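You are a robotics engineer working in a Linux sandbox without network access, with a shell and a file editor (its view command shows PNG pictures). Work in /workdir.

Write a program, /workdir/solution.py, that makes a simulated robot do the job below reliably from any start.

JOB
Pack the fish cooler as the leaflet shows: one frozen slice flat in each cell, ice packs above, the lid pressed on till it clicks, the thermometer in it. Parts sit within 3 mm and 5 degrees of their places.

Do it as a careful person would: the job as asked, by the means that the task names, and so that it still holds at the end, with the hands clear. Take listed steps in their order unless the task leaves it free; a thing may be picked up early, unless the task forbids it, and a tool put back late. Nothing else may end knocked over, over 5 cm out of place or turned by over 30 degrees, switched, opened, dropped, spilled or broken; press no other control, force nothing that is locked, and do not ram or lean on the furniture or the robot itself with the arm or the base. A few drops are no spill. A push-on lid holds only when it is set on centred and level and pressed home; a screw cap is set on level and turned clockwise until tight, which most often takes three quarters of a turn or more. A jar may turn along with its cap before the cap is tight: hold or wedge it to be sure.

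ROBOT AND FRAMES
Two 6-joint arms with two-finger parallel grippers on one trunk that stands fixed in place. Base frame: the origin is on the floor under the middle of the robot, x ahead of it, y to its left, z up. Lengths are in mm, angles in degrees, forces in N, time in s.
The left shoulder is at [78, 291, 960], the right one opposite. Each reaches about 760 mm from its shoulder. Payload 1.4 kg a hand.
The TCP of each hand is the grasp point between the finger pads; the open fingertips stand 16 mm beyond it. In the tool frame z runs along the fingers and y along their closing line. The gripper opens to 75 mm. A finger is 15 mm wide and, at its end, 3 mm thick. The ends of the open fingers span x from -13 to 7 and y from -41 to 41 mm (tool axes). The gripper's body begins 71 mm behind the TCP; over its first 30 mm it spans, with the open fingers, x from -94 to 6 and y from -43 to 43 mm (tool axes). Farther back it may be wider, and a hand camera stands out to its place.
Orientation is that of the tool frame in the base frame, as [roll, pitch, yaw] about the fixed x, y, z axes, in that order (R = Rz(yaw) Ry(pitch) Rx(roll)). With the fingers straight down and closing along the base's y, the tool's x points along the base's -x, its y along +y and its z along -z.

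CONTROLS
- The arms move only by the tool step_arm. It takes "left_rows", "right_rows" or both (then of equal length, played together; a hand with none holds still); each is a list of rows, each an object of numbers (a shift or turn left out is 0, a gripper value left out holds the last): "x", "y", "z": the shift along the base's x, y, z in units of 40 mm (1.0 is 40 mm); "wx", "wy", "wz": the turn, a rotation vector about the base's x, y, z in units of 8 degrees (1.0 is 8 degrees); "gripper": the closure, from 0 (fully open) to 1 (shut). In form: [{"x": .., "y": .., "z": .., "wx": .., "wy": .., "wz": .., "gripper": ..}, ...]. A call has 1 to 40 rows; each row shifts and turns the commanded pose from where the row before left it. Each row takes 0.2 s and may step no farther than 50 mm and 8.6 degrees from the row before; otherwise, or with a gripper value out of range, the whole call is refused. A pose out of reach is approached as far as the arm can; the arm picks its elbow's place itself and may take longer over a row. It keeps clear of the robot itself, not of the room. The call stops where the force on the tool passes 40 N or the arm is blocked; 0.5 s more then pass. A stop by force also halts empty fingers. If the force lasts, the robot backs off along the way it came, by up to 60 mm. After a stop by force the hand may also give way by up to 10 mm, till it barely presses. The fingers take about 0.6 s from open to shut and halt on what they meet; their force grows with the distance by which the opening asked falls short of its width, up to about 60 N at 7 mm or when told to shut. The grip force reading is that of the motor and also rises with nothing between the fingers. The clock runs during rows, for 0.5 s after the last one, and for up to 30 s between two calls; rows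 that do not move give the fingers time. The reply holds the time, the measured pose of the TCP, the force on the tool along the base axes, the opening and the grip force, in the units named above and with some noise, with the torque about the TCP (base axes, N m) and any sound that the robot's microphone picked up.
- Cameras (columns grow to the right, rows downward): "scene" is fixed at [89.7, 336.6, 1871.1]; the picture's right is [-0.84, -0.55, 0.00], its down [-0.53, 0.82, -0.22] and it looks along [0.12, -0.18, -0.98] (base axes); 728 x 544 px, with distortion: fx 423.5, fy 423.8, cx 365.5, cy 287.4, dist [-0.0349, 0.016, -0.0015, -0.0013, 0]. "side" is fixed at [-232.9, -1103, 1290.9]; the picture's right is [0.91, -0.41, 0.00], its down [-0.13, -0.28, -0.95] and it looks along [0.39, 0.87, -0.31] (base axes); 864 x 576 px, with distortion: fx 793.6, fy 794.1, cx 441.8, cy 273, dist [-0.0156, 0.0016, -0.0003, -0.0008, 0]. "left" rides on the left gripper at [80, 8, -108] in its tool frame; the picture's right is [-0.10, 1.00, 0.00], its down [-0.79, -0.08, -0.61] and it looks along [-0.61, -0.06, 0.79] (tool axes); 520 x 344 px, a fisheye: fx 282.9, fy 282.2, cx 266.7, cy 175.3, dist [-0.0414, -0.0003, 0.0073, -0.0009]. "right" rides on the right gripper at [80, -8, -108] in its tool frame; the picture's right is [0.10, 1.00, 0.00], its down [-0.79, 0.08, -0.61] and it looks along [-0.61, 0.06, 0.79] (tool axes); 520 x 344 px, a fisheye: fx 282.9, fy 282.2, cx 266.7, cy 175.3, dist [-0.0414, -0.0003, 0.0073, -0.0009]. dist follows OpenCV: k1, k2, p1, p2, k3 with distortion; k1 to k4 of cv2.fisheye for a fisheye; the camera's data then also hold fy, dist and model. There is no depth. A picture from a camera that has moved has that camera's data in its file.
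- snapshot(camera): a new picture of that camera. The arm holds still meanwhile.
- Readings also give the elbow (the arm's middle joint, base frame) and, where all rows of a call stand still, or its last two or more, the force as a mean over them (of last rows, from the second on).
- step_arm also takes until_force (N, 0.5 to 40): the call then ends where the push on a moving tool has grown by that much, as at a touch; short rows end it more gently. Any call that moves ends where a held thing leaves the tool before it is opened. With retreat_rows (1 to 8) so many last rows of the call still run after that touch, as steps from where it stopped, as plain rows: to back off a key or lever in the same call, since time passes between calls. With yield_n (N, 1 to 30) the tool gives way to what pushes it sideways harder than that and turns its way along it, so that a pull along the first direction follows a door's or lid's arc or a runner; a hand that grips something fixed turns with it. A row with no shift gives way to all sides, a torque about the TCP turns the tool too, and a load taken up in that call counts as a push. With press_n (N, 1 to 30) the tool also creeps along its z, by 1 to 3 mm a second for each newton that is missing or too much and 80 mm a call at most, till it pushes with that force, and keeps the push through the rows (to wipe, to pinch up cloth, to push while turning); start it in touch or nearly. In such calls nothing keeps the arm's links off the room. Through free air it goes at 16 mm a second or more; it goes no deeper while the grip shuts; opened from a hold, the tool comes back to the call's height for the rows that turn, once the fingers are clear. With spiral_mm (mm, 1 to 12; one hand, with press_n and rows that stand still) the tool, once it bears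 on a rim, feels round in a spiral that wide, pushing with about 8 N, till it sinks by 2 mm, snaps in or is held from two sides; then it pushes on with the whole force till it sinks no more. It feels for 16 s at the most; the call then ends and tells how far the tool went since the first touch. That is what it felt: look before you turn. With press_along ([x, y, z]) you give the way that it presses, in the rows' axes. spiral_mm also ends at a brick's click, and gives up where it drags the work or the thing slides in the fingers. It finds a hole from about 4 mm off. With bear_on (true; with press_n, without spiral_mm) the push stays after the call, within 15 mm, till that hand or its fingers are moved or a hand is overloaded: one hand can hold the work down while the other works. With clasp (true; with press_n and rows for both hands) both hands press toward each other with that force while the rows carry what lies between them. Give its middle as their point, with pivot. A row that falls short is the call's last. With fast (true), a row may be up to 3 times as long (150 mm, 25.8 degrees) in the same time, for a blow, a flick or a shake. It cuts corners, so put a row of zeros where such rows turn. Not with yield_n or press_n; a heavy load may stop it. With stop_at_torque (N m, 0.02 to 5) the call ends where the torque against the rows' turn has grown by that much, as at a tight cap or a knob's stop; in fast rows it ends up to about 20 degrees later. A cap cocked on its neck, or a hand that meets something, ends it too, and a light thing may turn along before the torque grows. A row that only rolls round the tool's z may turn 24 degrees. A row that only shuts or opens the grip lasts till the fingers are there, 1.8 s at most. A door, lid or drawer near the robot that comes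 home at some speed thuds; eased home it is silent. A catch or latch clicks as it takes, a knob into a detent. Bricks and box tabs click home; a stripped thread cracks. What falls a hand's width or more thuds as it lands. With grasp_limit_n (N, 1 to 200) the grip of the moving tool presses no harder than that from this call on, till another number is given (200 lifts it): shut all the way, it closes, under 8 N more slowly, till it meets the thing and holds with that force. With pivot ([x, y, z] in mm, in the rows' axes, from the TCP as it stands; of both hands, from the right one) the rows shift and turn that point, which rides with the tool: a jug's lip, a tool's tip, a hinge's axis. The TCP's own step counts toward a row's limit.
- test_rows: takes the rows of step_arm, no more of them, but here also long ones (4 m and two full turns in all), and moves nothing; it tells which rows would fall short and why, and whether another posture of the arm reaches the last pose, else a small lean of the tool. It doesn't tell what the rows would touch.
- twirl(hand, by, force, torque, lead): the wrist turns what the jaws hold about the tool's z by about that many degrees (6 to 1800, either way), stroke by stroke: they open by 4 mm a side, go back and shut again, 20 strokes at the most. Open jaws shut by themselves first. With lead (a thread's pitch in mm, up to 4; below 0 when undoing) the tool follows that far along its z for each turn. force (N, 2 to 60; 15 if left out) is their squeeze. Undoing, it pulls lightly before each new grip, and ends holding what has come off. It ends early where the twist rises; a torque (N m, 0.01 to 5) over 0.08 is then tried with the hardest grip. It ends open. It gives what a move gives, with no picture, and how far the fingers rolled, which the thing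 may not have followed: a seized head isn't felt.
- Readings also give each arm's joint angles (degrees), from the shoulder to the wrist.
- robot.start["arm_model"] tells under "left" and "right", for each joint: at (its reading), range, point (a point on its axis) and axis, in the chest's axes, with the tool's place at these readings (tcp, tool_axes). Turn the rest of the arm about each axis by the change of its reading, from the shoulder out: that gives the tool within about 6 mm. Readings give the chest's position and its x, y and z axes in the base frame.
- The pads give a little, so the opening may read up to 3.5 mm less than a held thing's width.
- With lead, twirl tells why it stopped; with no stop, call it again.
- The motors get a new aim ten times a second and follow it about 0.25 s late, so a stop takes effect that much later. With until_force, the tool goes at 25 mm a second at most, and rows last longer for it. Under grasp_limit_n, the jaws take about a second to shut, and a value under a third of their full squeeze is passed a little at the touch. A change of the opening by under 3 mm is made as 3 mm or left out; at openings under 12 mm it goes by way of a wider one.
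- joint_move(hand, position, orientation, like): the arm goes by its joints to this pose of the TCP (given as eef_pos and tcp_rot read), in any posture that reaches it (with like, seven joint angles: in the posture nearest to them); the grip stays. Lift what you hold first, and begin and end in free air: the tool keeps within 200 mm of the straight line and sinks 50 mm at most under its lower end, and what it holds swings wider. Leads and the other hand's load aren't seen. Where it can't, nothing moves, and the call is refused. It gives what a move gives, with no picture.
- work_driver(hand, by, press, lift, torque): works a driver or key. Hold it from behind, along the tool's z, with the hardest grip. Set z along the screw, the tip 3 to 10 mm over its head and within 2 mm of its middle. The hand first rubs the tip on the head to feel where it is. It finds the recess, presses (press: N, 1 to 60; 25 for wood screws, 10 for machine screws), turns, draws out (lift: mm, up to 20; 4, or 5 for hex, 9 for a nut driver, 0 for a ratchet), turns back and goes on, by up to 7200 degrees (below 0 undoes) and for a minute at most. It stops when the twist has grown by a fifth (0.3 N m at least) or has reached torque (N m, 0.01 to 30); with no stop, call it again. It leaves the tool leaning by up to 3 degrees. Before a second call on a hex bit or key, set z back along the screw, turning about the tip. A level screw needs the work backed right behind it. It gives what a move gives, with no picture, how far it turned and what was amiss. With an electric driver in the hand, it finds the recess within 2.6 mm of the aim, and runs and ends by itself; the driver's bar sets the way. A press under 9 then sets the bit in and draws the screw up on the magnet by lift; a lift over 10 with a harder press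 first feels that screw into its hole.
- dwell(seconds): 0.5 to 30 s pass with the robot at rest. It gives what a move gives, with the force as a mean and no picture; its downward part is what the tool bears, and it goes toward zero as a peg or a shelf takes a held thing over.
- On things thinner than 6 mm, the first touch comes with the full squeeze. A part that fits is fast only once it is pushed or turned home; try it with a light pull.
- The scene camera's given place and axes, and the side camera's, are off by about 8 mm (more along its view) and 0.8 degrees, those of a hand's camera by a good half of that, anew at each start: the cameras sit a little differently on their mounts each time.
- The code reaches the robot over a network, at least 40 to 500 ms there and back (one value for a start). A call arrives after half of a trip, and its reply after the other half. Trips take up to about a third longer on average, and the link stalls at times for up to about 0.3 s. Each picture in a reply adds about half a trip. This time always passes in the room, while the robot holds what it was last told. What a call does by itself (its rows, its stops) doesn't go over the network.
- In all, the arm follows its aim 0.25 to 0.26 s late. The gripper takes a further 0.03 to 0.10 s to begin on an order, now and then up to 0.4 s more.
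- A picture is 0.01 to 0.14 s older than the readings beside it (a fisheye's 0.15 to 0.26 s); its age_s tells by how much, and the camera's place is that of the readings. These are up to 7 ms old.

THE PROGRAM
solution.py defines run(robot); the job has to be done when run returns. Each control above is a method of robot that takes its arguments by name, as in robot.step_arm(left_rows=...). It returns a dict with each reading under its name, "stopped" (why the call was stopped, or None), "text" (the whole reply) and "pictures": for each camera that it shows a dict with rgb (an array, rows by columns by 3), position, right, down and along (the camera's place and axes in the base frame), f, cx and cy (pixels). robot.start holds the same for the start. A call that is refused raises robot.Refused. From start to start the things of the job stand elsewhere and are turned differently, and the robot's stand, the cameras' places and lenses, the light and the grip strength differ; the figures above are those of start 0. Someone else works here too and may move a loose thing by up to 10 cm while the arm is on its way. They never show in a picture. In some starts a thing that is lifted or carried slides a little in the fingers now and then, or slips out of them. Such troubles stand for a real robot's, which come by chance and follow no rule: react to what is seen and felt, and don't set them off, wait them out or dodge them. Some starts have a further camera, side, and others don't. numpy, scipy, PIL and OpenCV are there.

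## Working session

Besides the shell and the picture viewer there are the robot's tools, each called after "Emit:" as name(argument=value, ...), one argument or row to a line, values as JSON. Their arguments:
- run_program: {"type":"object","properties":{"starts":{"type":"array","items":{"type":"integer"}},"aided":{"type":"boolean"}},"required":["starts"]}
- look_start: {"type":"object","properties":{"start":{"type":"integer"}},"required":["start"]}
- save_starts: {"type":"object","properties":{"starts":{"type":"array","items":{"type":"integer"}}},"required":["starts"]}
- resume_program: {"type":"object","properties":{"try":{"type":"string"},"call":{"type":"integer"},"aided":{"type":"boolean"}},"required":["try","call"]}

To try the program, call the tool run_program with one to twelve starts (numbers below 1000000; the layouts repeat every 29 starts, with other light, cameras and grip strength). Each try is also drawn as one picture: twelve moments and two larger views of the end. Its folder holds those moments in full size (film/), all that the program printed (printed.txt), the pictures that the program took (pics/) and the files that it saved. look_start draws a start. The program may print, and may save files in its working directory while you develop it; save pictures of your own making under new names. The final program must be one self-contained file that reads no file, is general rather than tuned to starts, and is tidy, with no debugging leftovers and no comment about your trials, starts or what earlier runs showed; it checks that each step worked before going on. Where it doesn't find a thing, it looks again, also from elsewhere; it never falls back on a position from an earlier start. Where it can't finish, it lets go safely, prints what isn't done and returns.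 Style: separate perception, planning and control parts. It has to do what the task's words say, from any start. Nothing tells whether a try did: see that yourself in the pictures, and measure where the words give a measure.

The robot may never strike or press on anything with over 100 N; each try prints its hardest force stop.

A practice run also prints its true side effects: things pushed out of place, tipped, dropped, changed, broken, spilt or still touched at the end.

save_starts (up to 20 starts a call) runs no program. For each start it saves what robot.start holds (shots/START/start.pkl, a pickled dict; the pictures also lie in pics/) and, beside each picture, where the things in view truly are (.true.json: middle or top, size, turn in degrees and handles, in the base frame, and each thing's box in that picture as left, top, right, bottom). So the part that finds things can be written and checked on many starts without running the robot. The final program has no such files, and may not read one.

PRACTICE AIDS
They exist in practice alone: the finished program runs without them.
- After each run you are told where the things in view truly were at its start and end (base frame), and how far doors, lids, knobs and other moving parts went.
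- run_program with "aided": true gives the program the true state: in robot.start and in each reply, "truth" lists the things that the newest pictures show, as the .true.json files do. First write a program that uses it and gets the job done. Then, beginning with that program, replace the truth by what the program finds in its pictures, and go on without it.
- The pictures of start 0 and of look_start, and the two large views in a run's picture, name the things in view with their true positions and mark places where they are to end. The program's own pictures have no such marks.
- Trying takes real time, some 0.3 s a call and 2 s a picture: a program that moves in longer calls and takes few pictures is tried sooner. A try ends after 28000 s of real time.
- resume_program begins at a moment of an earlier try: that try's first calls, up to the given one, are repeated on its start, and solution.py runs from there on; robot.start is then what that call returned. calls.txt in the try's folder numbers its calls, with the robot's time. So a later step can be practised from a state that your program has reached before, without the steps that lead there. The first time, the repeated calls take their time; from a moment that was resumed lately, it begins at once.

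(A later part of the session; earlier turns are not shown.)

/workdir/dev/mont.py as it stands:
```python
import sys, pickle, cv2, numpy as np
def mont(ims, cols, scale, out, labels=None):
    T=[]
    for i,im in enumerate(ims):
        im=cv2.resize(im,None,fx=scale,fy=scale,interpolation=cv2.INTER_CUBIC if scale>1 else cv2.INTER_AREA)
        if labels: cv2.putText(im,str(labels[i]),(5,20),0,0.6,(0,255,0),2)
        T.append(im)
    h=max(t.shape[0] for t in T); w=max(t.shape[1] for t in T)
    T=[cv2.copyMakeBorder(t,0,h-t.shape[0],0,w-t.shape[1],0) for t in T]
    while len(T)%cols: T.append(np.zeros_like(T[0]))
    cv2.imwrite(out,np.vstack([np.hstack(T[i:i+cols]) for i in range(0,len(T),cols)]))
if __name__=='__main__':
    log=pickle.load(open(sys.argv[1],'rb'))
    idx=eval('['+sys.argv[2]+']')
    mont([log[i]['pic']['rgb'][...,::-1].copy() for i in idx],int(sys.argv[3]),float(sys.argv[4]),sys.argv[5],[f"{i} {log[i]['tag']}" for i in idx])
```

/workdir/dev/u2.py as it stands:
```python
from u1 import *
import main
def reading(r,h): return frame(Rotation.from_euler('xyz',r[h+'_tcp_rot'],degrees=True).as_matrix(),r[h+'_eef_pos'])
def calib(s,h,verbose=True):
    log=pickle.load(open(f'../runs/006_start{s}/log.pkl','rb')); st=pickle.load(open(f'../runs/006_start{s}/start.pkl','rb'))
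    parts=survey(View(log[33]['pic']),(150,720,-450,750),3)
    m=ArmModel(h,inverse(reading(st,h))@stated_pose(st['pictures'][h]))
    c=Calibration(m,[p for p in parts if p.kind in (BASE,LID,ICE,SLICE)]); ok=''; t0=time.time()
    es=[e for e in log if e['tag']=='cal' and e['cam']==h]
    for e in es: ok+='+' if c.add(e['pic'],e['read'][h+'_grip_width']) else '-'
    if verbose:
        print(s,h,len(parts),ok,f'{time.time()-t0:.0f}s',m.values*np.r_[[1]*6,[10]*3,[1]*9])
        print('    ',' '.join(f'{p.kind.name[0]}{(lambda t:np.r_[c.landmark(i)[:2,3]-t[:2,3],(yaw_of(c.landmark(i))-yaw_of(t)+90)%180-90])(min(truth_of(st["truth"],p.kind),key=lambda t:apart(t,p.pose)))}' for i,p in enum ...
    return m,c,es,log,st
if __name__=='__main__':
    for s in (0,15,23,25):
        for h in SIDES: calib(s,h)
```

```bash
cd /workdir/dev; cat src/e_ctrl.py; cat hook.py; cat ov.py; ls; ls runs
```

```text
# ======================================================================================================
# Control
# ======================================================================================================

class Setback(Exception):
    """A step went wrong in a way that another attempt may mend."""


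class Link:
    """The robot, and the newest readings that it gave."""

    def __init__(self, robot):
        self.robot, self.reply = robot, robot.start

    def step(self, hand, rows, **options):
        self.reply = self.robot.step_arm(**{hand + "_rows": rows}, **options)

    def snapshot(self, camera):
        return self.robot.snapshot(camera=camera)["pictures"][camera]

    def clicked(self):
        return "click" in self.reply["text"].lower()


class Arm:
    """One arm, moved by where its hand truly is. Its soft joints are followed up by the readings."""

    def __init__(self, link, hand):
        self.link, self.hand = link, hand
        self.command = self.reading()
        self.bias = np.zeros(6)
        self.picture = link.reply["pictures"][hand]
        self.model = ArmModel(hand, inverse(self.command) @ stated_pose(self.picture))
        self.load = None

    def reading(self):
        rotation = Rotation.from_euler("xyz", self.link.reply[self.hand + "_tcp_rot"], degrees=True)
        return frame(rotation.as_matrix(), self.link.reply[self.hand + "_eef_pos"])

    def pose(self):
        return self.model.true_pose(self.reading())

    def opening(self):
        return self.link.reply[self.hand + "_grip_width"]

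    def lag(self):
        """How far the hand stays above its command: a measure of what bears it up."""
        return self.reading()[2, 3] - self.command[2, 3]

    def _play(self, commands, stride):
        rows = []
        for command in commands:
            step = gap(self.command, command)
            count = max(1, math.ceil(norm(step[:3]) / stride), math.ceil(norm(step[3:]) / 8))
            rows += [dict(zip(("x", "y", "z", "wx", "wy", "wz"), map(float, step / count / (40, 40, 40, 8, 8, 8))))] * count
            self.command = command
        rows.append({"x": 0.0})
        for first in range(0, len(rows), 40):
            self.link.step(self.hand, rows[first:first + 40])
            if self.link.reply["stopped"]:
                self.command = moved(self.reading(), self.bias)
                raise Setback(f"the {self.hand} hand was stopped: {self.link.reply['stopped']}")

    def _way(self, start, end):
        """Poses along the straight line, turning the way that keeps the wrist within its range."""
        first, last = joints_for(self.hand, start), joints_for(self.hand, end)
        count = max(1, math.ceil(norm(end[:3, 3] - start[:3, 3]) / 34), math.ceil(abs(last - first)[[0, 4, 5]].max() / 7))
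        return [frame(forward(self.hand, first + share * (last - first))[:3, :3],
                      start[:3, 3] + share * (end[:3, 3] - start[:3, 3]))
                for share in np.arange(1, count) / count] + [end]

    def move(self, *targets, stride=36):
        """Goes through true poses in free air."""
        readings, way = [self.reading()] + [self.model.reading_for(target) for target in targets], []
        for start, end in zip(readings, readings[1:]):
            way += self._way(start, end)
        self._play([moved(pose, self.bias) for pose in way], stride)
        self.bias += .25 * np.clip(gap(self.reading(), self.command) - self.bias, -8, 8)

    def travel(self, target):
        """Goes to a pose by way of the travelling height."""
        here = self.pose()
        if apart(here, target) < 90 and norm(gap(here, target)[3:]) < 25 and here[2, 3] > TRAVEL_HEIGHT - 30:
            return self.move(target)
        over = [shift(z=max(0.0, TRAVEL_HEIGHT - pose[2, 3])) @ pose for pose in (here, target)]
        return self.move(*over, target)

    def error(self, target):
        return gap(self.reading(), self.model.reading_for(target))

    def nudge(self, step, stride=10):
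        self._play([moved(self.command, step)], stride)

    def settle(self, target, within=0.7, tries=7):
        """Makes up for the joints' friction and sag until the hand is at the target."""
        for _ in range(tries):
            error = self.error(target)
            if norm(error[:2]) < within and abs(error[2]) < 2 * within and norm(error[3:]) < .6 * within:
                return
            self.nudge(.85 * error)
        if norm(self.error(target)[:3]) > 6:
            raise Setback(f"the {self.hand} hand does not get to its place")

    def lower(self, target, stride=6.0):
        """Comes down to the target in short, corrected steps; returns the height at which it was held up."""
        free = None
        for _ in range(30):
            error, height = self.error(target), self.reading()[2, 3]
            if error[2] > -.6:
                break
            drop = min(stride, .3 - error[2])
            self.nudge(np.r_[.7 * error[:2], -drop, .7 * error[3:]])
            free = self.lag() if free is None or height - self.reading()[2, 3] > .6 * drop else free
            if self.lag() > free + 9:
                break
        return -self.error(target)[2]

    def press(self, depth):
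        """Presses down by commanding the soft arm that far beyond what it rests on; tells of a click."""
        start, clicked = self.command, False
        for _ in range(int(depth / 8) + 8):
            if self.lag() > depth or clicked:
                break
            self.nudge(np.r_[0, 0, -8, 0, 0, 0], 8)
            clicked = self.link.clicked()
        self._play([frame(start[:3, :3], np.r_[start[:2, 3], self.reading()[2, 3] - 4])], 15)
        return clicked

    def grip(self, opening, force=None):
        options = {} if force is None else {"grasp_limit_n": force}
        self.link.step(self.hand, [{"gripper": float(np.clip(1 - opening / 75, 0, 1))}], **options)

    def _view(self, pose, opening):
        view = View(self.picture, pose)
        view.cover_hand(self.model.mount(), opening)
        return view

    def look(self):
        self.picture = self.link.snapshot(self.hand)
        tool = self.model.true_pose(stated_pose(self.picture) @ inverse(self.model.stated_mount))
        return self._view(tool @ self.model.mount(), self.opening())

    def tool_in(self, view):
        return view.pose @ inverse(self.model.mount())

    def cover_load(self, view):
        if self.load is not None:
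            view.cover(apply(inverse(self.model.mount()) @ self.load.pose, self.load.kind.corners(1)))

    def viewpoint(self, tool, part, lowest, nearest=70):
        """A pose, turned like the tool, from which the camera sees as much of a part as it can."""
        view = self._view(np.eye(4), self.opening())
        self.cover_load(view)
        points = apply(part.pose, np.vstack([outline.top for outline in part.kind.outlines]))
        best, best_merit = None, -math.inf
        for depth in range(nearest, nearest + 141, 20):
            for ahead in range(-60, 61, 20):
                for aside in range(-160, 161, 40):
                    pose = frame(tool[:3, :3], points.mean(0) - tool[:3, :3] @ (ahead, aside, depth))
                    view.pose = pose @ self.model.mount()
                    merit = view.is_clear(view.pixels(points)).mean() - norm(pose[:3, 3] - tool[:3, 3]) / 700
                    if merit > best_merit and pose[2, 3] >= lowest and self.model.leeway(pose) > 2:
                        best, best_merit = pose, merit
        if best is None:
            raise Setback(f"the {self.hand} hand finds no place to look at the {part.kind.name} from")
        return best


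class Packer:
    PARKS = ((190, 500, 990), (210, 170, 990))

    def __init__(self, robot):
        self.link = Link(robot)
        self.arms = {hand: Arm(self.link, hand) for hand in SIDES}
        self.models = {hand: arm.model for hand, arm in self.arms.items()}
        self.parts, self.packed, self.base, self.ground = [], [], None, None

    # ---- Getting to know the table and the arms

    def park(self, hand, index=0):
        x, y, z = self.PARKS[index]
        target = level(x, y * SIDES[hand], z, 0) @ turn("y", -10) @ DOWN
        if apart(self.arms[hand].pose(), target) > 30:
            self.arms[hand].travel(target)

    def overhead_views(self):
        views = []
        for index in (1, 0):
            for hand in SIDES:
                self.park(hand, index)
            views.append(View(self.link.snapshot("scene")))
        return views

    def find_parts(self):
        parts = survey([View(self.link.reply["pictures"]["scene"])] + self.overhead_views())
        self.base = next(part for part in parts if part.kind is BASE)
        self.parts = [part for part in parts if part is not self.base]

    def calibrate(self, hand):
        arm = self.arms[hand]
        landmarks = [self.base] + [part for part in self.parts if part.kind in (LID, ICE, SLICE)]
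        calibration = Calibration(arm.model, landmarks)
        shoulder = shift(60, 300 * SIDES[hand])
        ice = sorted((part for part in landmarks if part.kind is ICE), key=lambda part: part.pose[1, 3])
        slices = sorted((part for part in landmarks if part.kind is SLICE), key=lambda part: apart(part.pose, shoulder))
        lids = [part for part in landmarks if part.kind is LID]
        if hand == "left":
            tour = [([self.base], 0, 12), ([self.base], 10, 32), ([self.base], -60, 5), ([self.base], 40, 0),
                    ([self.base], 95, 5), (slices, 30, 15), (slices, 0, 30), (lids, -20, 15), (lids, 70, 0),
                    ([self.base], 0, 5)]
        else:
            tour = [(ice[1:], 0, 15), (ice, 0, 32), (ice, 60, 5), (slices[1:], -60, 5), (slices[2:], 0, 0),
                    (slices[::-1], -30, 20), ([self.base], -40, 25), ([self.base], 0, 30)]
        for targets, roll, tilt in tour:
            for target in targets[:1]:
                x, y = target.pose[:2, 3] - shoulder[:2, 3]
                tool = tool_at(*target.pose[:2, 3], 860, math.degrees(math.atan2(y, x)) + roll, tilt)
                try:
                    arm.travel(arm.viewpoint(tool, target, 865))
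                except Setback:
                    continue
                arm.look()
                calibration.add(arm.picture, arm.opening())
        for index, part in enumerate(landmarks):
            part.pose = calibration.landmark(index)
        self.park(hand)
        return calibration.pictures >= 3

    # ---- Looking

    def sight(self, view, part, least_seen=.3):
        """Updates a part's pose from a picture, also if it has been moved; tells whether it is there."""
        kind = part.kind
        turned = 15 if kind is SLICE else .1 if kind is THERMOMETER else 2
        pose = refit(view, kind, part.pose, (4, 4, 1.5, .35, .35, turned), 8, least_seen=least_seen)
        if pose is None:
            others = [other for other in self.parts if other is not part]
            poses = [pose for pose in search(view, kind, part.pose, 130, part.pose[2, 3], least_seen)
                     if not any(map(Part(kind, pose).meets, others))]
            pose = poses[0] if poses else None
        if pose is not None:
            part.pose = pose
        return pose is not None

    def resight(self, view, part):
        """Sharpens a pose that was just seen from nearby, where less of the part may show."""
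        turned = 4 if part.kind is SLICE else .1 if part.kind is THERMOMETER else .8
        pose = refit(view, part.kind, part.pose, (1.5, 1.5, .6, .2, .2, turned), 5, least_seen=.15)
        if pose is not None:
            part.pose = pose
        return pose is not None

    def sight_load(self, arm, view):
        """Measures how the held part sits in the fingers."""
        load, tool = arm.load, arm.tool_in(view)
        loose = 2 if load.kind is SLICE else .1 if load.kind is THERMOMETER else .6
        near = inverse(view.pose) @ tool
        for spread, radius in (((1.5, .4, 1.2, .5, 1.5, loose), 6), ((5, 1, 5, 1, 6, 3 * loose), 22)):
            upright = frame(load.pose[:3, :3] @ turn("z", yaw_of(inverse(load.pose)))[:3, :3])
            result = fit(view, [load.kind.outlines], lambda values: [near @ upright @ twist(values) @ upright.T @ load.pose],
                         np.zeros(6), np.diag(np.square(spread)), radius)
            if result.holds(least_seen=.15) and result.surprise < 6:
                load.pose = upright @ twist(result.values) @ upright.T @ load.pose
                return
        raise Setback(f"the {load.kind.name} is not seen in the fingers")

    # ---- Picking and placing

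    def pick(self, arm, part, grasp):
        kind = part.kind
        arm.grip(grasp.opening)
        expected = part.pose
        arm.travel(arm.viewpoint(part.pose @ grasp.tool, part, part.pose[2, 3] + kind.size[2] + 60))
        if not self.sight(arm.look(), part):
            self.parts.remove(part)
            raise Setback(f"the {kind.name} is not where it was")
        if apart(expected, part.pose) > 25:
            raise Setback(f"the {kind.name} has been moved")
        clearance = kind.size[2] - (grasp.tool @ shift(z=16))[2, 3] + 10
        arm.move(shift(z=clearance) @ levelled(part.pose) @ grasp.tool)
        arm.settle(shift(z=clearance) @ levelled(part.pose) @ grasp.tool, 1.5)
        if not self.resight(arm.look(), part):
            arm.move(shift(z=50) @ arm.pose())
            raise Setback(f"the {kind.name} is not under the hand")
        target = part.pose @ grasp.tool
        arm.settle(shift(z=clearance - 4) @ target, 1.0)
        if arm.lower(target) > 3:
            arm.move(shift(z=60) @ target)
            raise Setback(f"the fingers do not come down beside the {kind.name}")
        arm.settle(target, 1.0, 3)
        arm.grip(0, grasp.force)
        if not -4.5 < arm.opening() - grasp.width < 3:
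            arm.grip(grasp.opening)
            arm.move(shift(z=60) @ target)
            raise Setback(f"the fingers closed to {arm.opening()} mm on the {kind.name}")
        slip = gap(target, arm.pose())[:3]
        slip -= target[:3, 1] * (slip @ target[:3, 1])
        arm.load = Part(kind, inverse(shift(*slip) @ target) @ part.pose)
        self.parts.remove(part)
        arm.move(shift(z=45) @ target, stride=8)

    def aim(self, arm, goal):
        return goal @ inverse(arm.load.pose)

    def place(self, arm, move):
        kind, grasp = arm.load.kind, move.grasp
        goal = move.goal
        arm.travel(arm.viewpoint(self.aim(arm, self.base.pose @ goal), self.base, TRAVEL_HEIGHT - 10))
        view = arm.look()
        self.sight_load(arm, view)
        arm.cover_load(view)
        if not self.sight(view, self.base, .2):
            raise Setback("the cooler is not where it was")
        entry = {LONG: 38, CROSS: 56, SLICE: 54, ICE: 62, LID: 62, THERMOMETER: 74}[kind] - goal[2, 3]
        stations = [entry + 7] + [8] * (kind is SLICE)
        arm.move(self.aim(arm, shift(z=RIM + 15 - goal[2, 3] + 15 * (kind is THERMOMETER)) @ self.base.pose @ goal))
        for height in stations:
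            target = self.aim(arm, shift(z=height) @ self.base.pose @ goal)
            if arm.lower(target, 12) > 4:
                raise Setback(f"the {kind.name} is held up above its place")
            arm.settle(target, 1.0)
            view = arm.look()
            self.sight_load(arm, view)
            arm.cover_load(view)
            if kind is not LID:
                self.resight(view, self.base)
            arm.settle(self.aim(arm, shift(z=height - 3) @ self.base.pose @ goal))
        left = arm.lower(self.aim(arm, shift(z=-1.5) @ self.base.pose @ goal), 4)
        if kind in (LONG, CROSS, THERMOMETER):
            arm.press(30)
        self.release(arm, grasp)

    def release(self, arm, grasp):
        kind = arm.load.kind
        arm.grip(arm.opening() + (5 if kind is SLICE else 11))
        arm.load = None
        arm.move(shift(z=12) @ arm.pose(), shift(z=60) @ arm.pose(), stride=12)

    def stage(self, arm, move):
        arm.travel(self.aim(arm, shift(z=35) @ move.goal))
        self.sight_load(arm, arm.look())
        arm.settle(self.aim(arm, shift(z=25) @ move.goal), 1.5)
        arm.lower(self.aim(arm, shift(z=-4) @ move.goal), 8)
        self.parts.append(Part(arm.load.kind, move.goal))
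        self.release(arm, move.grasp)

    def inspect(self, arm, kind, goal):
        arm.grip(75)
        arm.travel(arm.viewpoint(arm.pose(), self.base, TRAVEL_HEIGHT - 10))
        view = arm.look()
        self.sight(view, self.base)
        pose = refit(view, kind, self.base.pose @ goal, (2, 2, 2, 1, 1, 5), 8)
        return None if pose is None else untwist(inverse(self.base.pose @ goal) @ pose)

    def fill(self, kind, seats):
        seats = list(seats)
        for _ in range(3 * len(seats)):
            if not seats:
                return
            move = next_move(self.models, kind, self.parts, self.base.pose, seats, self.ground)
            arm = self.arms[move.hand]
            self.park("left" if move.hand == "right" else "right")
            self.pick(arm, move.part, move.grasp)
            if move.seat is None:
                self.stage(arm, move)
            else:
                self.place(arm, move)
                self.inspect(arm, kind, move.goal)
                seats = [seat for seat in seats if seat is not move.seat]

    def prepare(self):
        self.find_parts()
        for hand in ("right", "left"):
            self.calibrate(hand)
        corners = [apply(part.pose, part.kind.corners()[:4])[:, :2] for part in self.parts if part.kind in (SLICE, ICE)]
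        self.ground = cv2.convexHull(np.vstack(corners).astype(np.float32))[:, 0]

    def pack(self):
        self.prepare()
        for kind, seats in STEPS:
            self.fill(kind, seats)
        for hand in SIDES:
            self.park(hand)


def run(robot):
    Packer(robot).pack()
"""Development wrapper: logs calls, fits and overlays; the program itself is main.py."""
import sys, pickle, time, traceback, os, functools
import main
from main import *
np.set_printoptions(precision=1,suppress=True,linewidth=220)
LOG=None; ST=dict(n=-1,calls=0,view=None,truth=None,img=None,t=0,tag='',depth=0); MOT=[]
def log(*a): print(f"[{ST['calls']}/{ST['t']:.0f}s]",*a,file=LOG,flush=True)
def p4(T): return '(%.1f %.1f %.1f y%.1f l%.1f)'%(*T[:3,3],yaw_of(T),lean_of(T))
def truths(kind):
    out=[]
    for t in ST['truth'] or []:
        if kind.name in t['name']:
            out.append(level(t['centre'][0],t['centre'][1],t['centre'][2]-kind.size[2]/2,t['yaw']+(90 if kind in(SLICE,ICE) else 0)))
    return out
def flush():
    if ST['img'] is not None:
        cv2.putText(ST['img'],f"{ST['n']} {ST['tag']}",(5,22),0,.7,(0,255,0),2); cv2.imwrite(f"o/{ST['n']:03d}.jpg",ST['img'])
def wrap(owner,name,after=None,before=None):
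    f=getattr(owner,name)
    @functools.wraps(f)
    def g(*a,**k):
        if before: before(*a,**k)
        r=f(*a,**k)
        if after: after(r,*a,**k)
        return r
    setattr(owner,name,g)
def install():
    global LOG
    LOG=open('log.txt','w'); os.makedirs('o',exist_ok=True); os.makedirs('raw',exist_ok=True)
    def snapshot(self,camera):
        flush(); r=self.robot.snapshot(camera=camera); ST['calls']+=1; ST['n']+=1; ST['truth']=r.get('truth'); p=r['pictures'][camera]
        ST['img']=cv2.resize(p['rgb'][...,::-1].copy(),None,fx=1.5,fy=1.5,interpolation=cv2.INTER_CUBIC); ST['rgb']=p['rgb']
        ST['tag']=[f.name for f in traceback.extract_stack() if f.filename.endswith('main.py') and f.name not in('look','g')][-1]
        pickle.dump(dict(pic=p,truth=ST['truth'],reply={k:v for k,v in self.reply.items() if k not in('pictures','truth','arm_model')}),open(f"raw/{ST['n']:03d}.pkl",'wb'))
        log('PIC',ST['n'],camera,ST['tag']); return p
    Link.snapshot=snapshot
    def stepped(r,self,hand,rows,**k):
        ST['calls']+=1; q=self.reply; ST['t']=q['time_s']; arm=ST['packer'].arms[hand]
        MOT.append(dict(hand=hand,cmd=arm.command.copy(),read=arm.reading(),F=q[hand+'_force'],M=q[hand+'_ft_torque'],n=len(rows),call=ST['calls'],w=q[hand+'_grip_width'],who=traceback.extract_stack()[-5].name))
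        extra=[l for l in q['text'].split('\n') if not l.startswith(('left','right','time_s','chest'))]
        extra=[l for l in extra if any(w in l.lower() for w in('sound','click','thud','stop','heard','short'))]
        if q['stopped'] or extra: log('   !!',q['stopped'],extra)
    wrap(Link,'step',stepped)
    f0=main.fit
    def fit(view,shapes,poses_for,*a,**k):
        r=f0(view,shapes,poses_for,*a,**k); ST['fit']=r
        if ST['img'] is not None and view.rgb.shape[:2]==ST['rgb'].shape[:2] and view.fisheye and r.matched.sum()>.5*r.in_view.sum():
            for sh,T in zip(shapes,poses_for(r.values)):
                for ol in sh:
                    u=view.project(apply(T,ol.seen_from(inverse(T)[:3,3])[0]))
                    for x,c in zip(u,view.is_clear(u)):
                        if c: cv2.circle(ST['img'],tuple(np.round(((x+.5)*1.5-.5)*16).astype(int)),12,(0,255,0),-1,cv2.LINE_AA,4)
        return r
    main.fit=fit
    def fs():
        r=ST['fit']; return f"m{r.matched[0]:.0f}/{r.in_view[0]:.0f}/{r.total[0]:.0f} s{r.surprise:.1f}"
    def b_refit(view,kind,guess,*a,**k): ST['guess']=guess
    def a_refit(r,view,kind,guess,*a,**k):
        log('   refit',kind.name,fs(),'NONE' if r is None else p4(r)+' d'+str(untwist(inverse(guess)@r)))
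    wrap(main,'refit',a_refit)
    def b_load(self,arm,view): ST['held']=arm.load.pose.copy()
    wrap(Packer,'sight_load',lambda r,self,arm,view: log('   load',fs(),'d',untwist(inverse(ST['held'])@arm.load.pose),'w',arm.opening()),b_load)
    wrap(Calibration,'add',lambda r,self,*a: log('   cal',r,f"{ST['fit'].matched.sum():.0f}/{ST['fit'].in_view.sum():.0f} s{ST['fit'].surprise:.1f}"))
    wrap(Packer,'calibrate',lambda r,self,h: log('CAL',h,r,self.models[h].values*np.r_[[1]*6,[10]*3,[1]*9]))
    wrap(Packer,'find_parts',lambda r,self: log('PARTS',' '.join(p.kind.name[:3]+str(np.r_[p.pose[:2,3],yaw_of(p.pose)].round().astype(int)) for p in [self.base]+self.parts)))
    wrap(main,'next_move',lambda m,*a,**k: log('MOVE',None if m is None else (m.part.kind.name,m.hand,'tilt',m.grasp.tilt,'cost',round(m.cost,1),p4(m.part.pose),'->',p4(m.goal),'seat' if m.seat is not None else 'stage')))
    def b_calls(*a,**k): ST['c0']=ST['calls']
    wrap(Arm,'settle',lambda r,self,t,*a,**k: log('   settle',ST['calls']-ST['c0'],self.error(t),'lag %.1f'%self.lag()),b_calls)
    wrap(Arm,'lower',lambda r,self,t,*a,**k: log('   lower',ST['calls']-ST['c0'],self.error(t),'lag %.1f'%self.lag(),'F',self.link.reply[self.hand+'_force']),b_calls)
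    wrap(Arm,'grip',lambda r,self,o,f=None: log('   grip %.0f'%o,'->',self.opening(),self.link.reply[self.hand+'_finger_force']))
    for name in ('press','inspect'):
        owner=Arm if name=='press' else Packer
        wrap(owner,name,lambda r,self,*a,name=name,**k: log('  ',name.upper(),r,p4(self.pose()) if name=='press' else ''))
    i0=Setback.__init__
    def init(self,*a): Exception.__init__(self,*a); log('SETBACK',*a); print('setback:',*a)
    Setback.__init__=init
    def save(self,*a,**k):
        link=self.link; robot,reply=link.robot,link.reply; link.robot=None
        pickle.dump(self,open(f"state_{ST['calls']}.pkl",'wb')); link.robot=robot; log('STATE',ST['calls'],getattr(a[0],'name','') if a else '')
    wrap(Packer,'fill',before=save)
def go(robot,job,state=None):
    install(); t0=time.process_time()
    if state:
        P=pickle.load(open(state,'rb')); P.link.robot=robot; byname={k.name:k for k in KINDS}
        for p in P.parts+[P.base]+list(P.packed): p.kind=byname[p.kind.name]
        ST['calls']=int(state.split('_')[-1][:-4])
    else: P=Packer(robot)
    ST['packer']=P
    try: job(P)
    except Exception: log(traceback.format_exc()); print(traceback.format_exc()[-400:])
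    flush(); pickle.dump(MOT,open('mot.pkl','wb')); log('END cpu %.0f'%(time.process_time()-t0))
import sys,cv2,glob
from mont import mont
run=sorted(glob.glob('/workdir/runs/'+sys.argv[1]+'*'))[-1]; idx=eval('['+sys.argv[2]+']')
mont([cv2.imread(f'{run}/o/{i:03d}.jpg') for i in idx],int(sys.argv[3]),float(sys.argv[4]) if len(sys.argv)>4 else .8,'/workdir/v/a.png')
__pycache__
build.sh
cal.pkl
hook.py
lib0.py
main.py
mont.py
ov.py
src
t1.py
t2.py
t3.py
t4.py
t5.py
t6.py
t7.py
u1.py
u2.py
u3.py
u4.py
u5.py
u6.py
u7.py
u8.py
u9.py
views.pkl
vis0.pyls: cannot access 'runs': No such file or directory
```

```bash
cd /workdir; ls; ls runs | tail -20; ls v | head -50; cat solution.py; cat dev/u7.py; cat dev/u3.py; cat dev/u1.py
```

```text
dev
pics
runs
shots
solution.py
start0
v
003_start7
004_start0
005_start0
006_start0
006_start15
006_start23
006_start25
007_start0
007_start4
008_start0
009_start0
009_start19
a.png
b.png
c.png
m0.png
m1.png
m2.png
import sys; sys.path.insert(0,'/workdir/dev')
import hook
from main import *
def run(robot):
    hook.go(robot,lambda P:P.pack())
from u1 import *
models={h:ArmModel(h,np.eye(4)) for h in SIDES}
for m in models.values(): m.adopt(m.values*0)
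def layout(s):
    T=json.load(open(f'../shots/{s}/pics/000_scene.true.json'))['things']
    for c in ('side','left','right'):
        for t in json.load(open(f'../shots/{s}/pics/000_{c}.true.json'))['things']:
            if not any(u['name']==t['name'] and u['centre']==t['centre'] for u in T): T.append(t)
    return [Part(k,p@turn('z',34*(k is THERMOMETER))) for k in KINDS for p in truth_of(T,k)]
if __name__=='__main__':
  for s in range(29):
    parts=layout(s); base=parts.pop(0).pose; t0=time.time()
    ground=cv2.convexHull(np.vstack([apply(p.pose,p.kind.corners()[:4])[:,:2] for p in parts if p.kind in(SLICE,ICE)]).astype(np.float32))[:,0]
    cs=[base_cost(models,shift(-d)@base) for d in range(0,141,20)]
    d=next((20*i for i,c in enumerate(cs) if c<=3),0); base=shift(-d)@base; o=''
    for kind,seats in STEPS:
        seats=list(seats); o+=' |'
        while seats and any(p.kind is kind for p in parts):
            m=next_move(models,kind,parts,base,seats,ground)
            if m is None: o+=' FAIL'; break
            o+=f' {m.hand[0]}{m.grasp.tilt}'+('>' if m.seat is None else '')+('!' if m.cost>5 else '')
            if m.seat is None: m.part.pose=m.goal
            else: parts.remove(m.part); seats=[x for x in seats if x is not m.seat]
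    print(s,f'{time.time()-t0:.0f}s',f'{cs[0]:.1f}',d,o)
from u2 import *
import os
from scipy.optimize import least_squares
if not os.path.exists('views.pkl'):
    out=[]
    for s in (0,15,23,25):
        for h in SIDES:
            m,c,es,log,st=calib(s,h,False)
            b=c.landmark(0 if h=='left' else 2); t=min(truth_of(st['truth'],c.landmarks[0 if h=='left' else 2].kind),key=lambda t:apart(t,b))
            off=b[:3,3]-t[:3,3]
            sg=SIDES[h]
            print(s,h,[ (m.true_pose(level(x,y*sg,800,0)@DOWN)[:3,3]-off-(x,y*sg,800)).round(0).tolist() for x,y in ((300,300),(420,150),(420,300),(420,0),(300,150))])
            if s==0: es=es+[e for e in pickle.load(open('../runs/005_start0/log.pkl','rb'))[5:17] if e['cam']==h]
            out.append(dict(s=s,h=h,m=m,es=es,truth=st['truth'],off=off,log=log))
    pickle.dump(out,open('views.pkl','wb'))
    print(np.array([pickle.load(open(f'../shots/{s}/start.pkl','rb'))['pictures']['scene']['position'] for s in range(29)]).round(0).T)
D=pickle.load(open('views.pkl','rb'))
def hview(m,e):
    v=View(e['pic']); v.pose=m.true_pose(v.pose@inverse(m.stated_mount))@m.mount(); v.cover_hand(m.mount(),e['read'][m.hand+'_grip_width']); return v
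def shapefit(kind,make,p0,sig,hands,near=330,first=6):
    obs=[]
    for d in D:
        if d['h'] not in hands: continue
        for t in truth_of(d['truth'],kind):
            t=levelled(shift(*d['off'])@t,kind.rests_on)
            for e in d['es']:
                v=hview(d['m'],e)
                if norm(v.pose[:3,3]-t[:3,3])>near or v.is_clear(v.pixels(apply(t,kind.outlines[0].top))).mean()<.6: continue
                obs.append(dict(v=v,t=inverse(v.pose)@t,x=np.zeros(6)))
    obs=obs[:60]; p=np.array(p0,float); S=np.array([3,3,.7,.25,.25,10 if kind in(SLICE,) else 1.])
    for R in (first,4,3,2,2):
        p=p+1e-3; k=Kind('x',kind.size,make(p))
        for o in obs:
            f=fit(o['v'],[k.outlines],lambda x:[o['t']@twist(x)],np.zeros(6),np.diag(S**2),R,o['x']); o['x']=f.values; o['q']=f.matched[0]/max(1,f.in_view[0])
            o['tr']=[trace(o['v'],ol,o['t']@twist(o['x']),R) for ol in k.outlines]
        def rs(o,ols,x):
            T=o['t']@twist(x); eye=inverse(T)[:3,3]
            return np.concatenate([((o['v'].project(apply(T,ol.seen_from(eye)[0]))-tr[1])*tr[2]).sum(1)[tr[4]] for ol,tr in zip(ols,o['tr'])])
        H=np.diag(1/np.array(sig)**2.); g=H@(p-p0); n=len(p); ols=make(p); olp=[make(p+np.eye(n)[j]*1e-4) for j in range(n)]; allr=[]
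        for o in obs:
            r=rs(o,ols,o['x']); w=1/(1+(r/(R/3))**2)/.7**2; allr+=list(r)
            Jx=np.array([(rs(o,ols,o['x']+np.eye(6)[j]*1e-3)-r)/1e-3 for j in range(6)]).T
            Jp=np.array([(rs(o,q,o['x'])-r)/1e-4 for q in olp]).T
            A=Jx.T@(w[:,None]*Jx)+np.diag(S**-2.); B=Jx.T@(w[:,None]*Jp); a=Jx.T@(w*r)+o['x']/S**2
            H=H+Jp.T@(w[:,None]*Jp)-B.T@np.linalg.solve(A,B); g=g+Jp.T@(w*r)-B.T@np.linalg.solve(A,a)
        p=p-np.linalg.solve(H,g)
    print(kind.name,len(obs),np.round(p,2).tolist(),'sd',np.sqrt(np.diag(np.linalg.inv(H))).round(2).tolist(),'res',np.median(np.abs(allr)).round(2),'match',np.percentile([o['q'] for o in obs],[10,50]).round(2).tolist())
if __name__=='__main__':
    #shapefit(LID,lambda p:[box('blue',p[0],p[1],p[2],p[3],p[4],at=a*p[5],step=2.47) for a in(-1,1)]+[oval('dark',p[6],p[6],p[2],12,False)],[56,16,16,36,2,55,7],[9,9,9,9,2,9,3],['left'],400,10)
    shapefit(ICE,lambda p:[box('cyan',p[0],p[1],p[2],p[3],p[4],step=4.013)],[147,56,0,20,4],[3,3,3,3,3],['right'])
    shapefit(SLICE,lambda p:[oval('pink',p[0],p[1],p[2],48)],[62,50,18],[3,3,3],['right'])
    shapefit(THERMOMETER,lambda p:[oval('white',p[0],p[0],p[2],32),oval('dark',p[1],p[1],p[3],12,False)],[32,4,28,28],[3,3,1,1],['left'],400)
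    shapefit(LONG,lambda p:[box('yellow',p[0],p[1],p[2],p[3])],[226,3,0,24],[3,3,3,3],['left'],450)
    shapefit(BASE,lambda p:[box('liner',p[0],p[1],p[2],p[2],corner=8)],[240,162,62],[3,3,3],['left'],450)
import pickle,json,time,sys
from main import *
np.set_printoptions(precision=1,suppress=True,linewidth=200)
def truth_of(T,kind):
    key={'slice':'slice','ice pack':'ice pack'}.get(kind.name,kind.name)
    out=[]
    for t in T:
        if key in t['name']:
            yaw=t['yaw']+(90 if kind in(SLICE,ICE) else 0)
            out.append(level(t['centre'][0],t['centre'][1],t['centre'][2]-kind.size[2]/2,yaw))
    return out
if __name__=='__main__':
  for s in range(int(sys.argv[1]),int(sys.argv[2])):
    st=pickle.load(open(f'../shots/{s}/start.pkl','rb')); T=json.load(open(f'../shots/{s}/pics/000_scene.true.json'))['things']
    v=View(st['pictures']['scene']); t0=time.time(); o=''
    for kind in KINDS:
        tr=truth_of(T,kind)
        c=detect(v,kind,(150,720,-450,750),3,kind.rests_on,kind.count+2)
        o+=f' |{kind.name[:3]}{len(tr)} '
        for sc,p in c:
            q,f=fit_part(v,kind,p,(4,4,3,.5,.5,30 if kind is SLICE else 3),3)
            d=min([apart(q,t) for t in tr]+[999])
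            o+=f'{"" if d<32 else "X"}{int(sc*100)}/{int(100*f.matched[0]/max(1,f.in_view[0]))} '
    print(s,f'{time.time()-t0:.0f}s',o)
```

View /workdir/start0/pics/000_side.png

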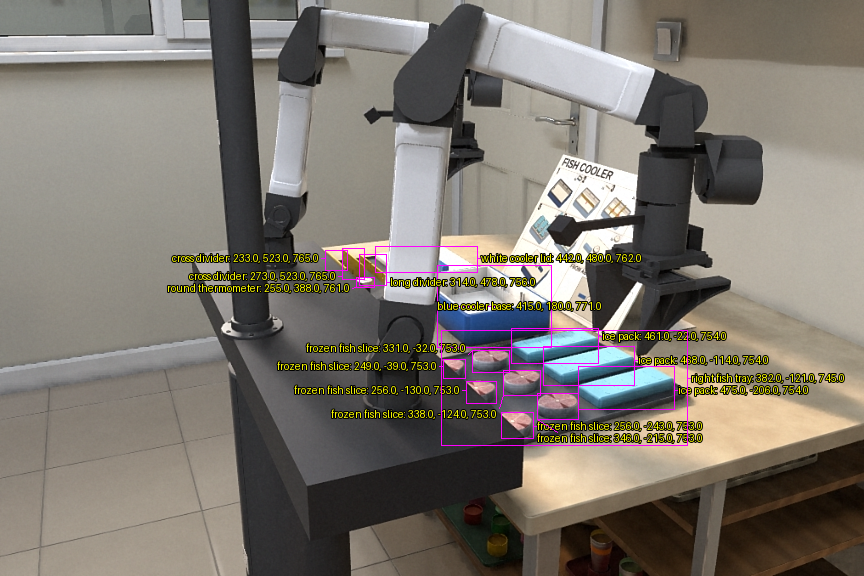

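```bash
cd /workdir; ls runs/005_start0 runs/005_start0/pics runs/004_start0 runs/004_start0/pics runs/003_start7/pics runs/009_start19 runs/009_start19/o; cat shots/0/pics/000_scene.true.json | head -c 3500; cat dev/u9.py; cat dev/mont.py
```

```text
runs/003_start7/pics:
000_left.json
000_left.png
000_right.json
000_right.png
000_scene.json
000_scene.png
000_side.json
000_side.png

runs/004_start0:
calls.txt
film
film.png
last.pkl
pics
printed.txt
solution.py

runs/004_start0/pics:
000_left.json
000_left.png
000_right.json
000_right.png
000_scene.json
000_scene.png
000_side.json
000_side.png
004_left.json
004_left.png
017_left.json
017_left.png

runs/005_start0:
calls.txt
film
film.png
log.pkl
pics
printed.txt
solution.py

runs/005_start0/pics:
000_left.json
000_left.png
000_right.json
000_right.png
000_scene.json
000_scene.png
000_side.json
000_side.png
002_left.json
002_left.png
005_left.json
005_left.png
007_left.json
007_left.png
010_left.json
010_left.png
012_left.json
012_left.png
015_left.json
015_left.png
017_left.json
017_left.png
019_left.json
019_left.png
022_left.json
022_left.png
025_left.json
025_left.png
029_left.json
029_left.png
031_left.json
031_left.png
034_left.json
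034_left.png
036_left.json
036_left.png
040_right.json
040_right.png
043_right.json
043_right.png
045_right.json
045_right.png
051_right.json
051_right.png
052_side.json
052_side.png
055_right.json
055_right.png
056_side.json
056_side.png
060_left.json
060_left.png
064_left.json
064_left.png
066_left.json
066_left.png
070_left.json
070_left.png

runs/009_start19:
calls.txt
film
film.png
log.txt
mot.pkl
o
pics
printed.txt
raw
solution.py
state_191.pkl
state_44.pkl
state_90.pkl

runs/009_start19/o:
000.jpg
001.jpg
002.jpg
003.jpg
004.jpg
005.jpg
006.jpg
007.jpg
008.jpg
009.jpg
010.jpg
011.jpg
012.jpg
013.jpg
014.jpg
015.jpg
016.jpg
017.jpg
018.jpg
019.jpg
020.jpg
021.jpg
022.jpg
023.jpg
024.jpg
025.jpg
026.jpg
027.jpg
028.jpg
029.jpg
030.jpg
031.jpg
032.jpg
033.jpg
034.jpg
035.jpg
036.jpg
037.jpg
038.jpg
039.jpg
040.jpg
041.jpg
042.jpg
043.jpg
044.jpg
045.jpg
046.jpg
047.jpg
048.jpg
049.jpg
050.jpg
{"time_s": 0.0, "things": [{"name": "blue cooler base", "centre": [415.0, 180.0, 771.0], "size": [252.0, 174.0, 62.0], "yaw": -90.0, "tilt": 0, "foot_top_z": [740.0, 802.0], "box": [244, 226, 350, 318]}, {"name": "long divider", "centre": [314.0, 478.0, 756.0], "size": [226.0, 3.0, 24.0], "yaw": -89.0, "tilt": 0, "foot_top_z": [744.0, 768.0], "box": [239, 340, 292, 418]}, {"name": "cross divider", "centre": [273.0, 523.0, 765.0], "size": [148.0, 3.0, 42.0], "yaw": -89.0, "tilt": 0, "foot_top_z": [744.0, 786.0], "box": [248, 376, 286, 429]}, {"name": "cross divider", "centre": [233.0, 523.0, 765.0], "size": [148.0, 3.0, 42.0], "yaw": -89.0, "tilt": 0, "foot_top_z": [744.0, 786.0], "box": [262, 385, 299, 438]}, {"name": "frozen fish slice", "centre": [249.0, -39.0, 753.0], "size": [50.0, 62.0, 18.0], "yaw": -78.0, "tilt": 0, "foot_top_z": [744.0, 762.0], "box": [383, 221, 405, 241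]}, {"name": "frozen fish slice", "centre": [256.0, -130.0, 753.0], "size": [50.0, 62.0, 18.0], "yaw": -92.0, "tilt": 0, "foot_top_z": [744.0, 762.0], "box": [398, 194, 420, 214]}, {"name": "frozen fish slice", "centre": [256.0, -243.0, 753.0], "size": [50.0, 62.0, 18.0], "yaw": 120.0, "tilt": 0, "foot_top_z": [744.0, 762.0], "box": [419, 163, 441, 181]}, {"name": "frozen fish slice", "centre": [331.0, -32.0, 753.0], "size": [50.0, 62.0, 18.0], "yaw": -95.0, "tilt": 0, "foot_top_z": [744.0, 762.0], "box": [358, 208, 378, 228]}, {"name": "frozen fish slice", "centre": [338.0, -124.0, 753.0], "size": [50.0, 62.0, 18.0], "yaw": -81.0, "tilt": 0, "foot_top_z": [744.0, 762.0], "box": [372, 181, 394, 200]}, {"name": "frozen fish slice", "centre": [346.0, -215.0, 753.0], "size": [50.0, 62.0, 18.0], "yaw": 90.0, "tilt": 0, "foot_top_z": [744.0, 762.0], "box": [387, 154, 408, 173]}, {"name": "ice pack", "centre": [461.0, -22.0, 754.0], "size": [56.0, 147.0, 20.0], "yaw": -86.0, "tilt": 0, "foot_top_z": [744.0, 764.0], "box": [317, 180, 354, 216]}, {"name": "ice pack", "centre": [468.0, -114.0, 754.0], "size": [56.0, 147.0, 20.0], "yaw": -86.0, "tilt": 0, "foot_top_z": [744.0, 764.0], "box": [316, 151, 370, 190]}, {"name": "ice pack", "centre": [475.0, -206.0, 754.0], "size": [56.0, 147.0, 20.0], "yaw": -86.0, "tilt": 0, "foot_top_z": [744.0, 764.0], "box": [332, 126, 384, 164]}, {"name": "round thermometer", "centre": [255.0, 388.0, 761.0], "size": [36.0, 36.0, 28.0], "yaw": -89.0, "tilt": 0, "foot_top_z": [747.0, 775.0], "box": [297, 353, 311, 368]}, {"name": "white cooler lid", "centre": [442.0, 480.0, 762.0], "size": [252.0, 174.0, 36.0], "yaw": -89.0, "tilt": 0, "foot_top_z": [744.0, 780.0], "box": [171, 294, 281, 412]}, {"name": "right fish tray", "centre": [382.0, -121.0, 745.0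], "size": [290.0, 340.0, 11.0], "yaw": -86.0, "tilt": 0, "foot_top_z": [740.0, 751.0], "box": [310, 121, 444, 253]}]}from u1 import *
from mont import mont
R='../runs/009_start19/'
P=pickle.load(open(R+'state_44.pkl','rb')); arm=P.arms['left']
def hv(i):
    d=pickle.load(open(R+f'raw/{i:03d}.pkl','rb')); arm.picture=d['pic']
    tool=arm.model.true_pose(stated_pose(arm.picture)@inverse(arm.model.stated_mount))
    return arm._view(tool@arm.model.mount(),d['reply']['left_grip_width'])
def plane(v,T,xs,ys,f):
    X,Y=np.meshgrid(xs,ys); uv=v.pixels(apply(T,f(X,Y))).astype(np.float32)
    return cv2.remap(v.rgb[...,::-1].astype(np.uint8),uv[...,0],uv[...,1],cv2.INTER_CUBIC)
ims=[]
for i,g in ((36,level(374.7,-38.8,743.8,7.1)),(42,level(372.7,53.1,744.1,-7.7)),(48,level(377.6,-131.1,744.7,-2.3))):
    v=hv(i); p=refit(v,SLICE,g,(2,2,1,.2,.2,3),5); s=np.arange(-36,36,1/7)
    im=plane(v,p,s,s,lambda X,Y:np.stack([X,Y,X*0+18],-1))
    for q in SLICE.outlines[0].top: cv2.circle(im,(int((q[0]+36)*7),int((q[1]+36)*7)),1,(0,255,0),-1)
    ims.append(im)
for i,x,y in ((23,215,25),(28,215,5),(20,215,20)):
    ims.append(cv2.resize(hv(i).rgb[y:y+70,x:x+90,::-1].astype(np.uint8),None,fx=5.6,fy=5.6,interpolation=cv2.INTER_CUBIC))
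mont(ims,3,1,'../v/a.png')
import sys, pickle, cv2, numpy as np
def mont(ims, cols, scale, out, labels=None):
    T=[]
    for i,im in enumerate(ims):
        im=cv2.resize(im,None,fx=scale,fy=scale,interpolation=cv2.INTER_CUBIC if scale>1 else cv2.INTER_AREA)
        if labels: cv2.putText(im,str(labels[i]),(5,20),0,0.6,(0,255,0),2)
        T.append(im)
    h=max(t.shape[0] for t in T); w=max(t.shape[1] for t in T)
    T=[cv2.copyMakeBorder(t,0,h-t.shape[0],0,w-t.shape[1],0) for t in T]
    while len(T)%cols: T.append(np.zeros_like(T[0]))
    cv2.imwrite(out,np.vstack([np.hstack(T[i:i+cols]) for i in range(0,len(T),cols)]))
if __name__=='__main__':
    log=pickle.load(open(sys.argv[1],'rb'))
    idx=eval('['+sys.argv[2]+']')
    mont([log[i]['pic']['rgb'][...,::-1].copy() for i in idx],int(sys.argv[3]),float(sys.argv[4]),sys.argv[5],[f"{i} {log[i]['tag']}" for i in idx])
```

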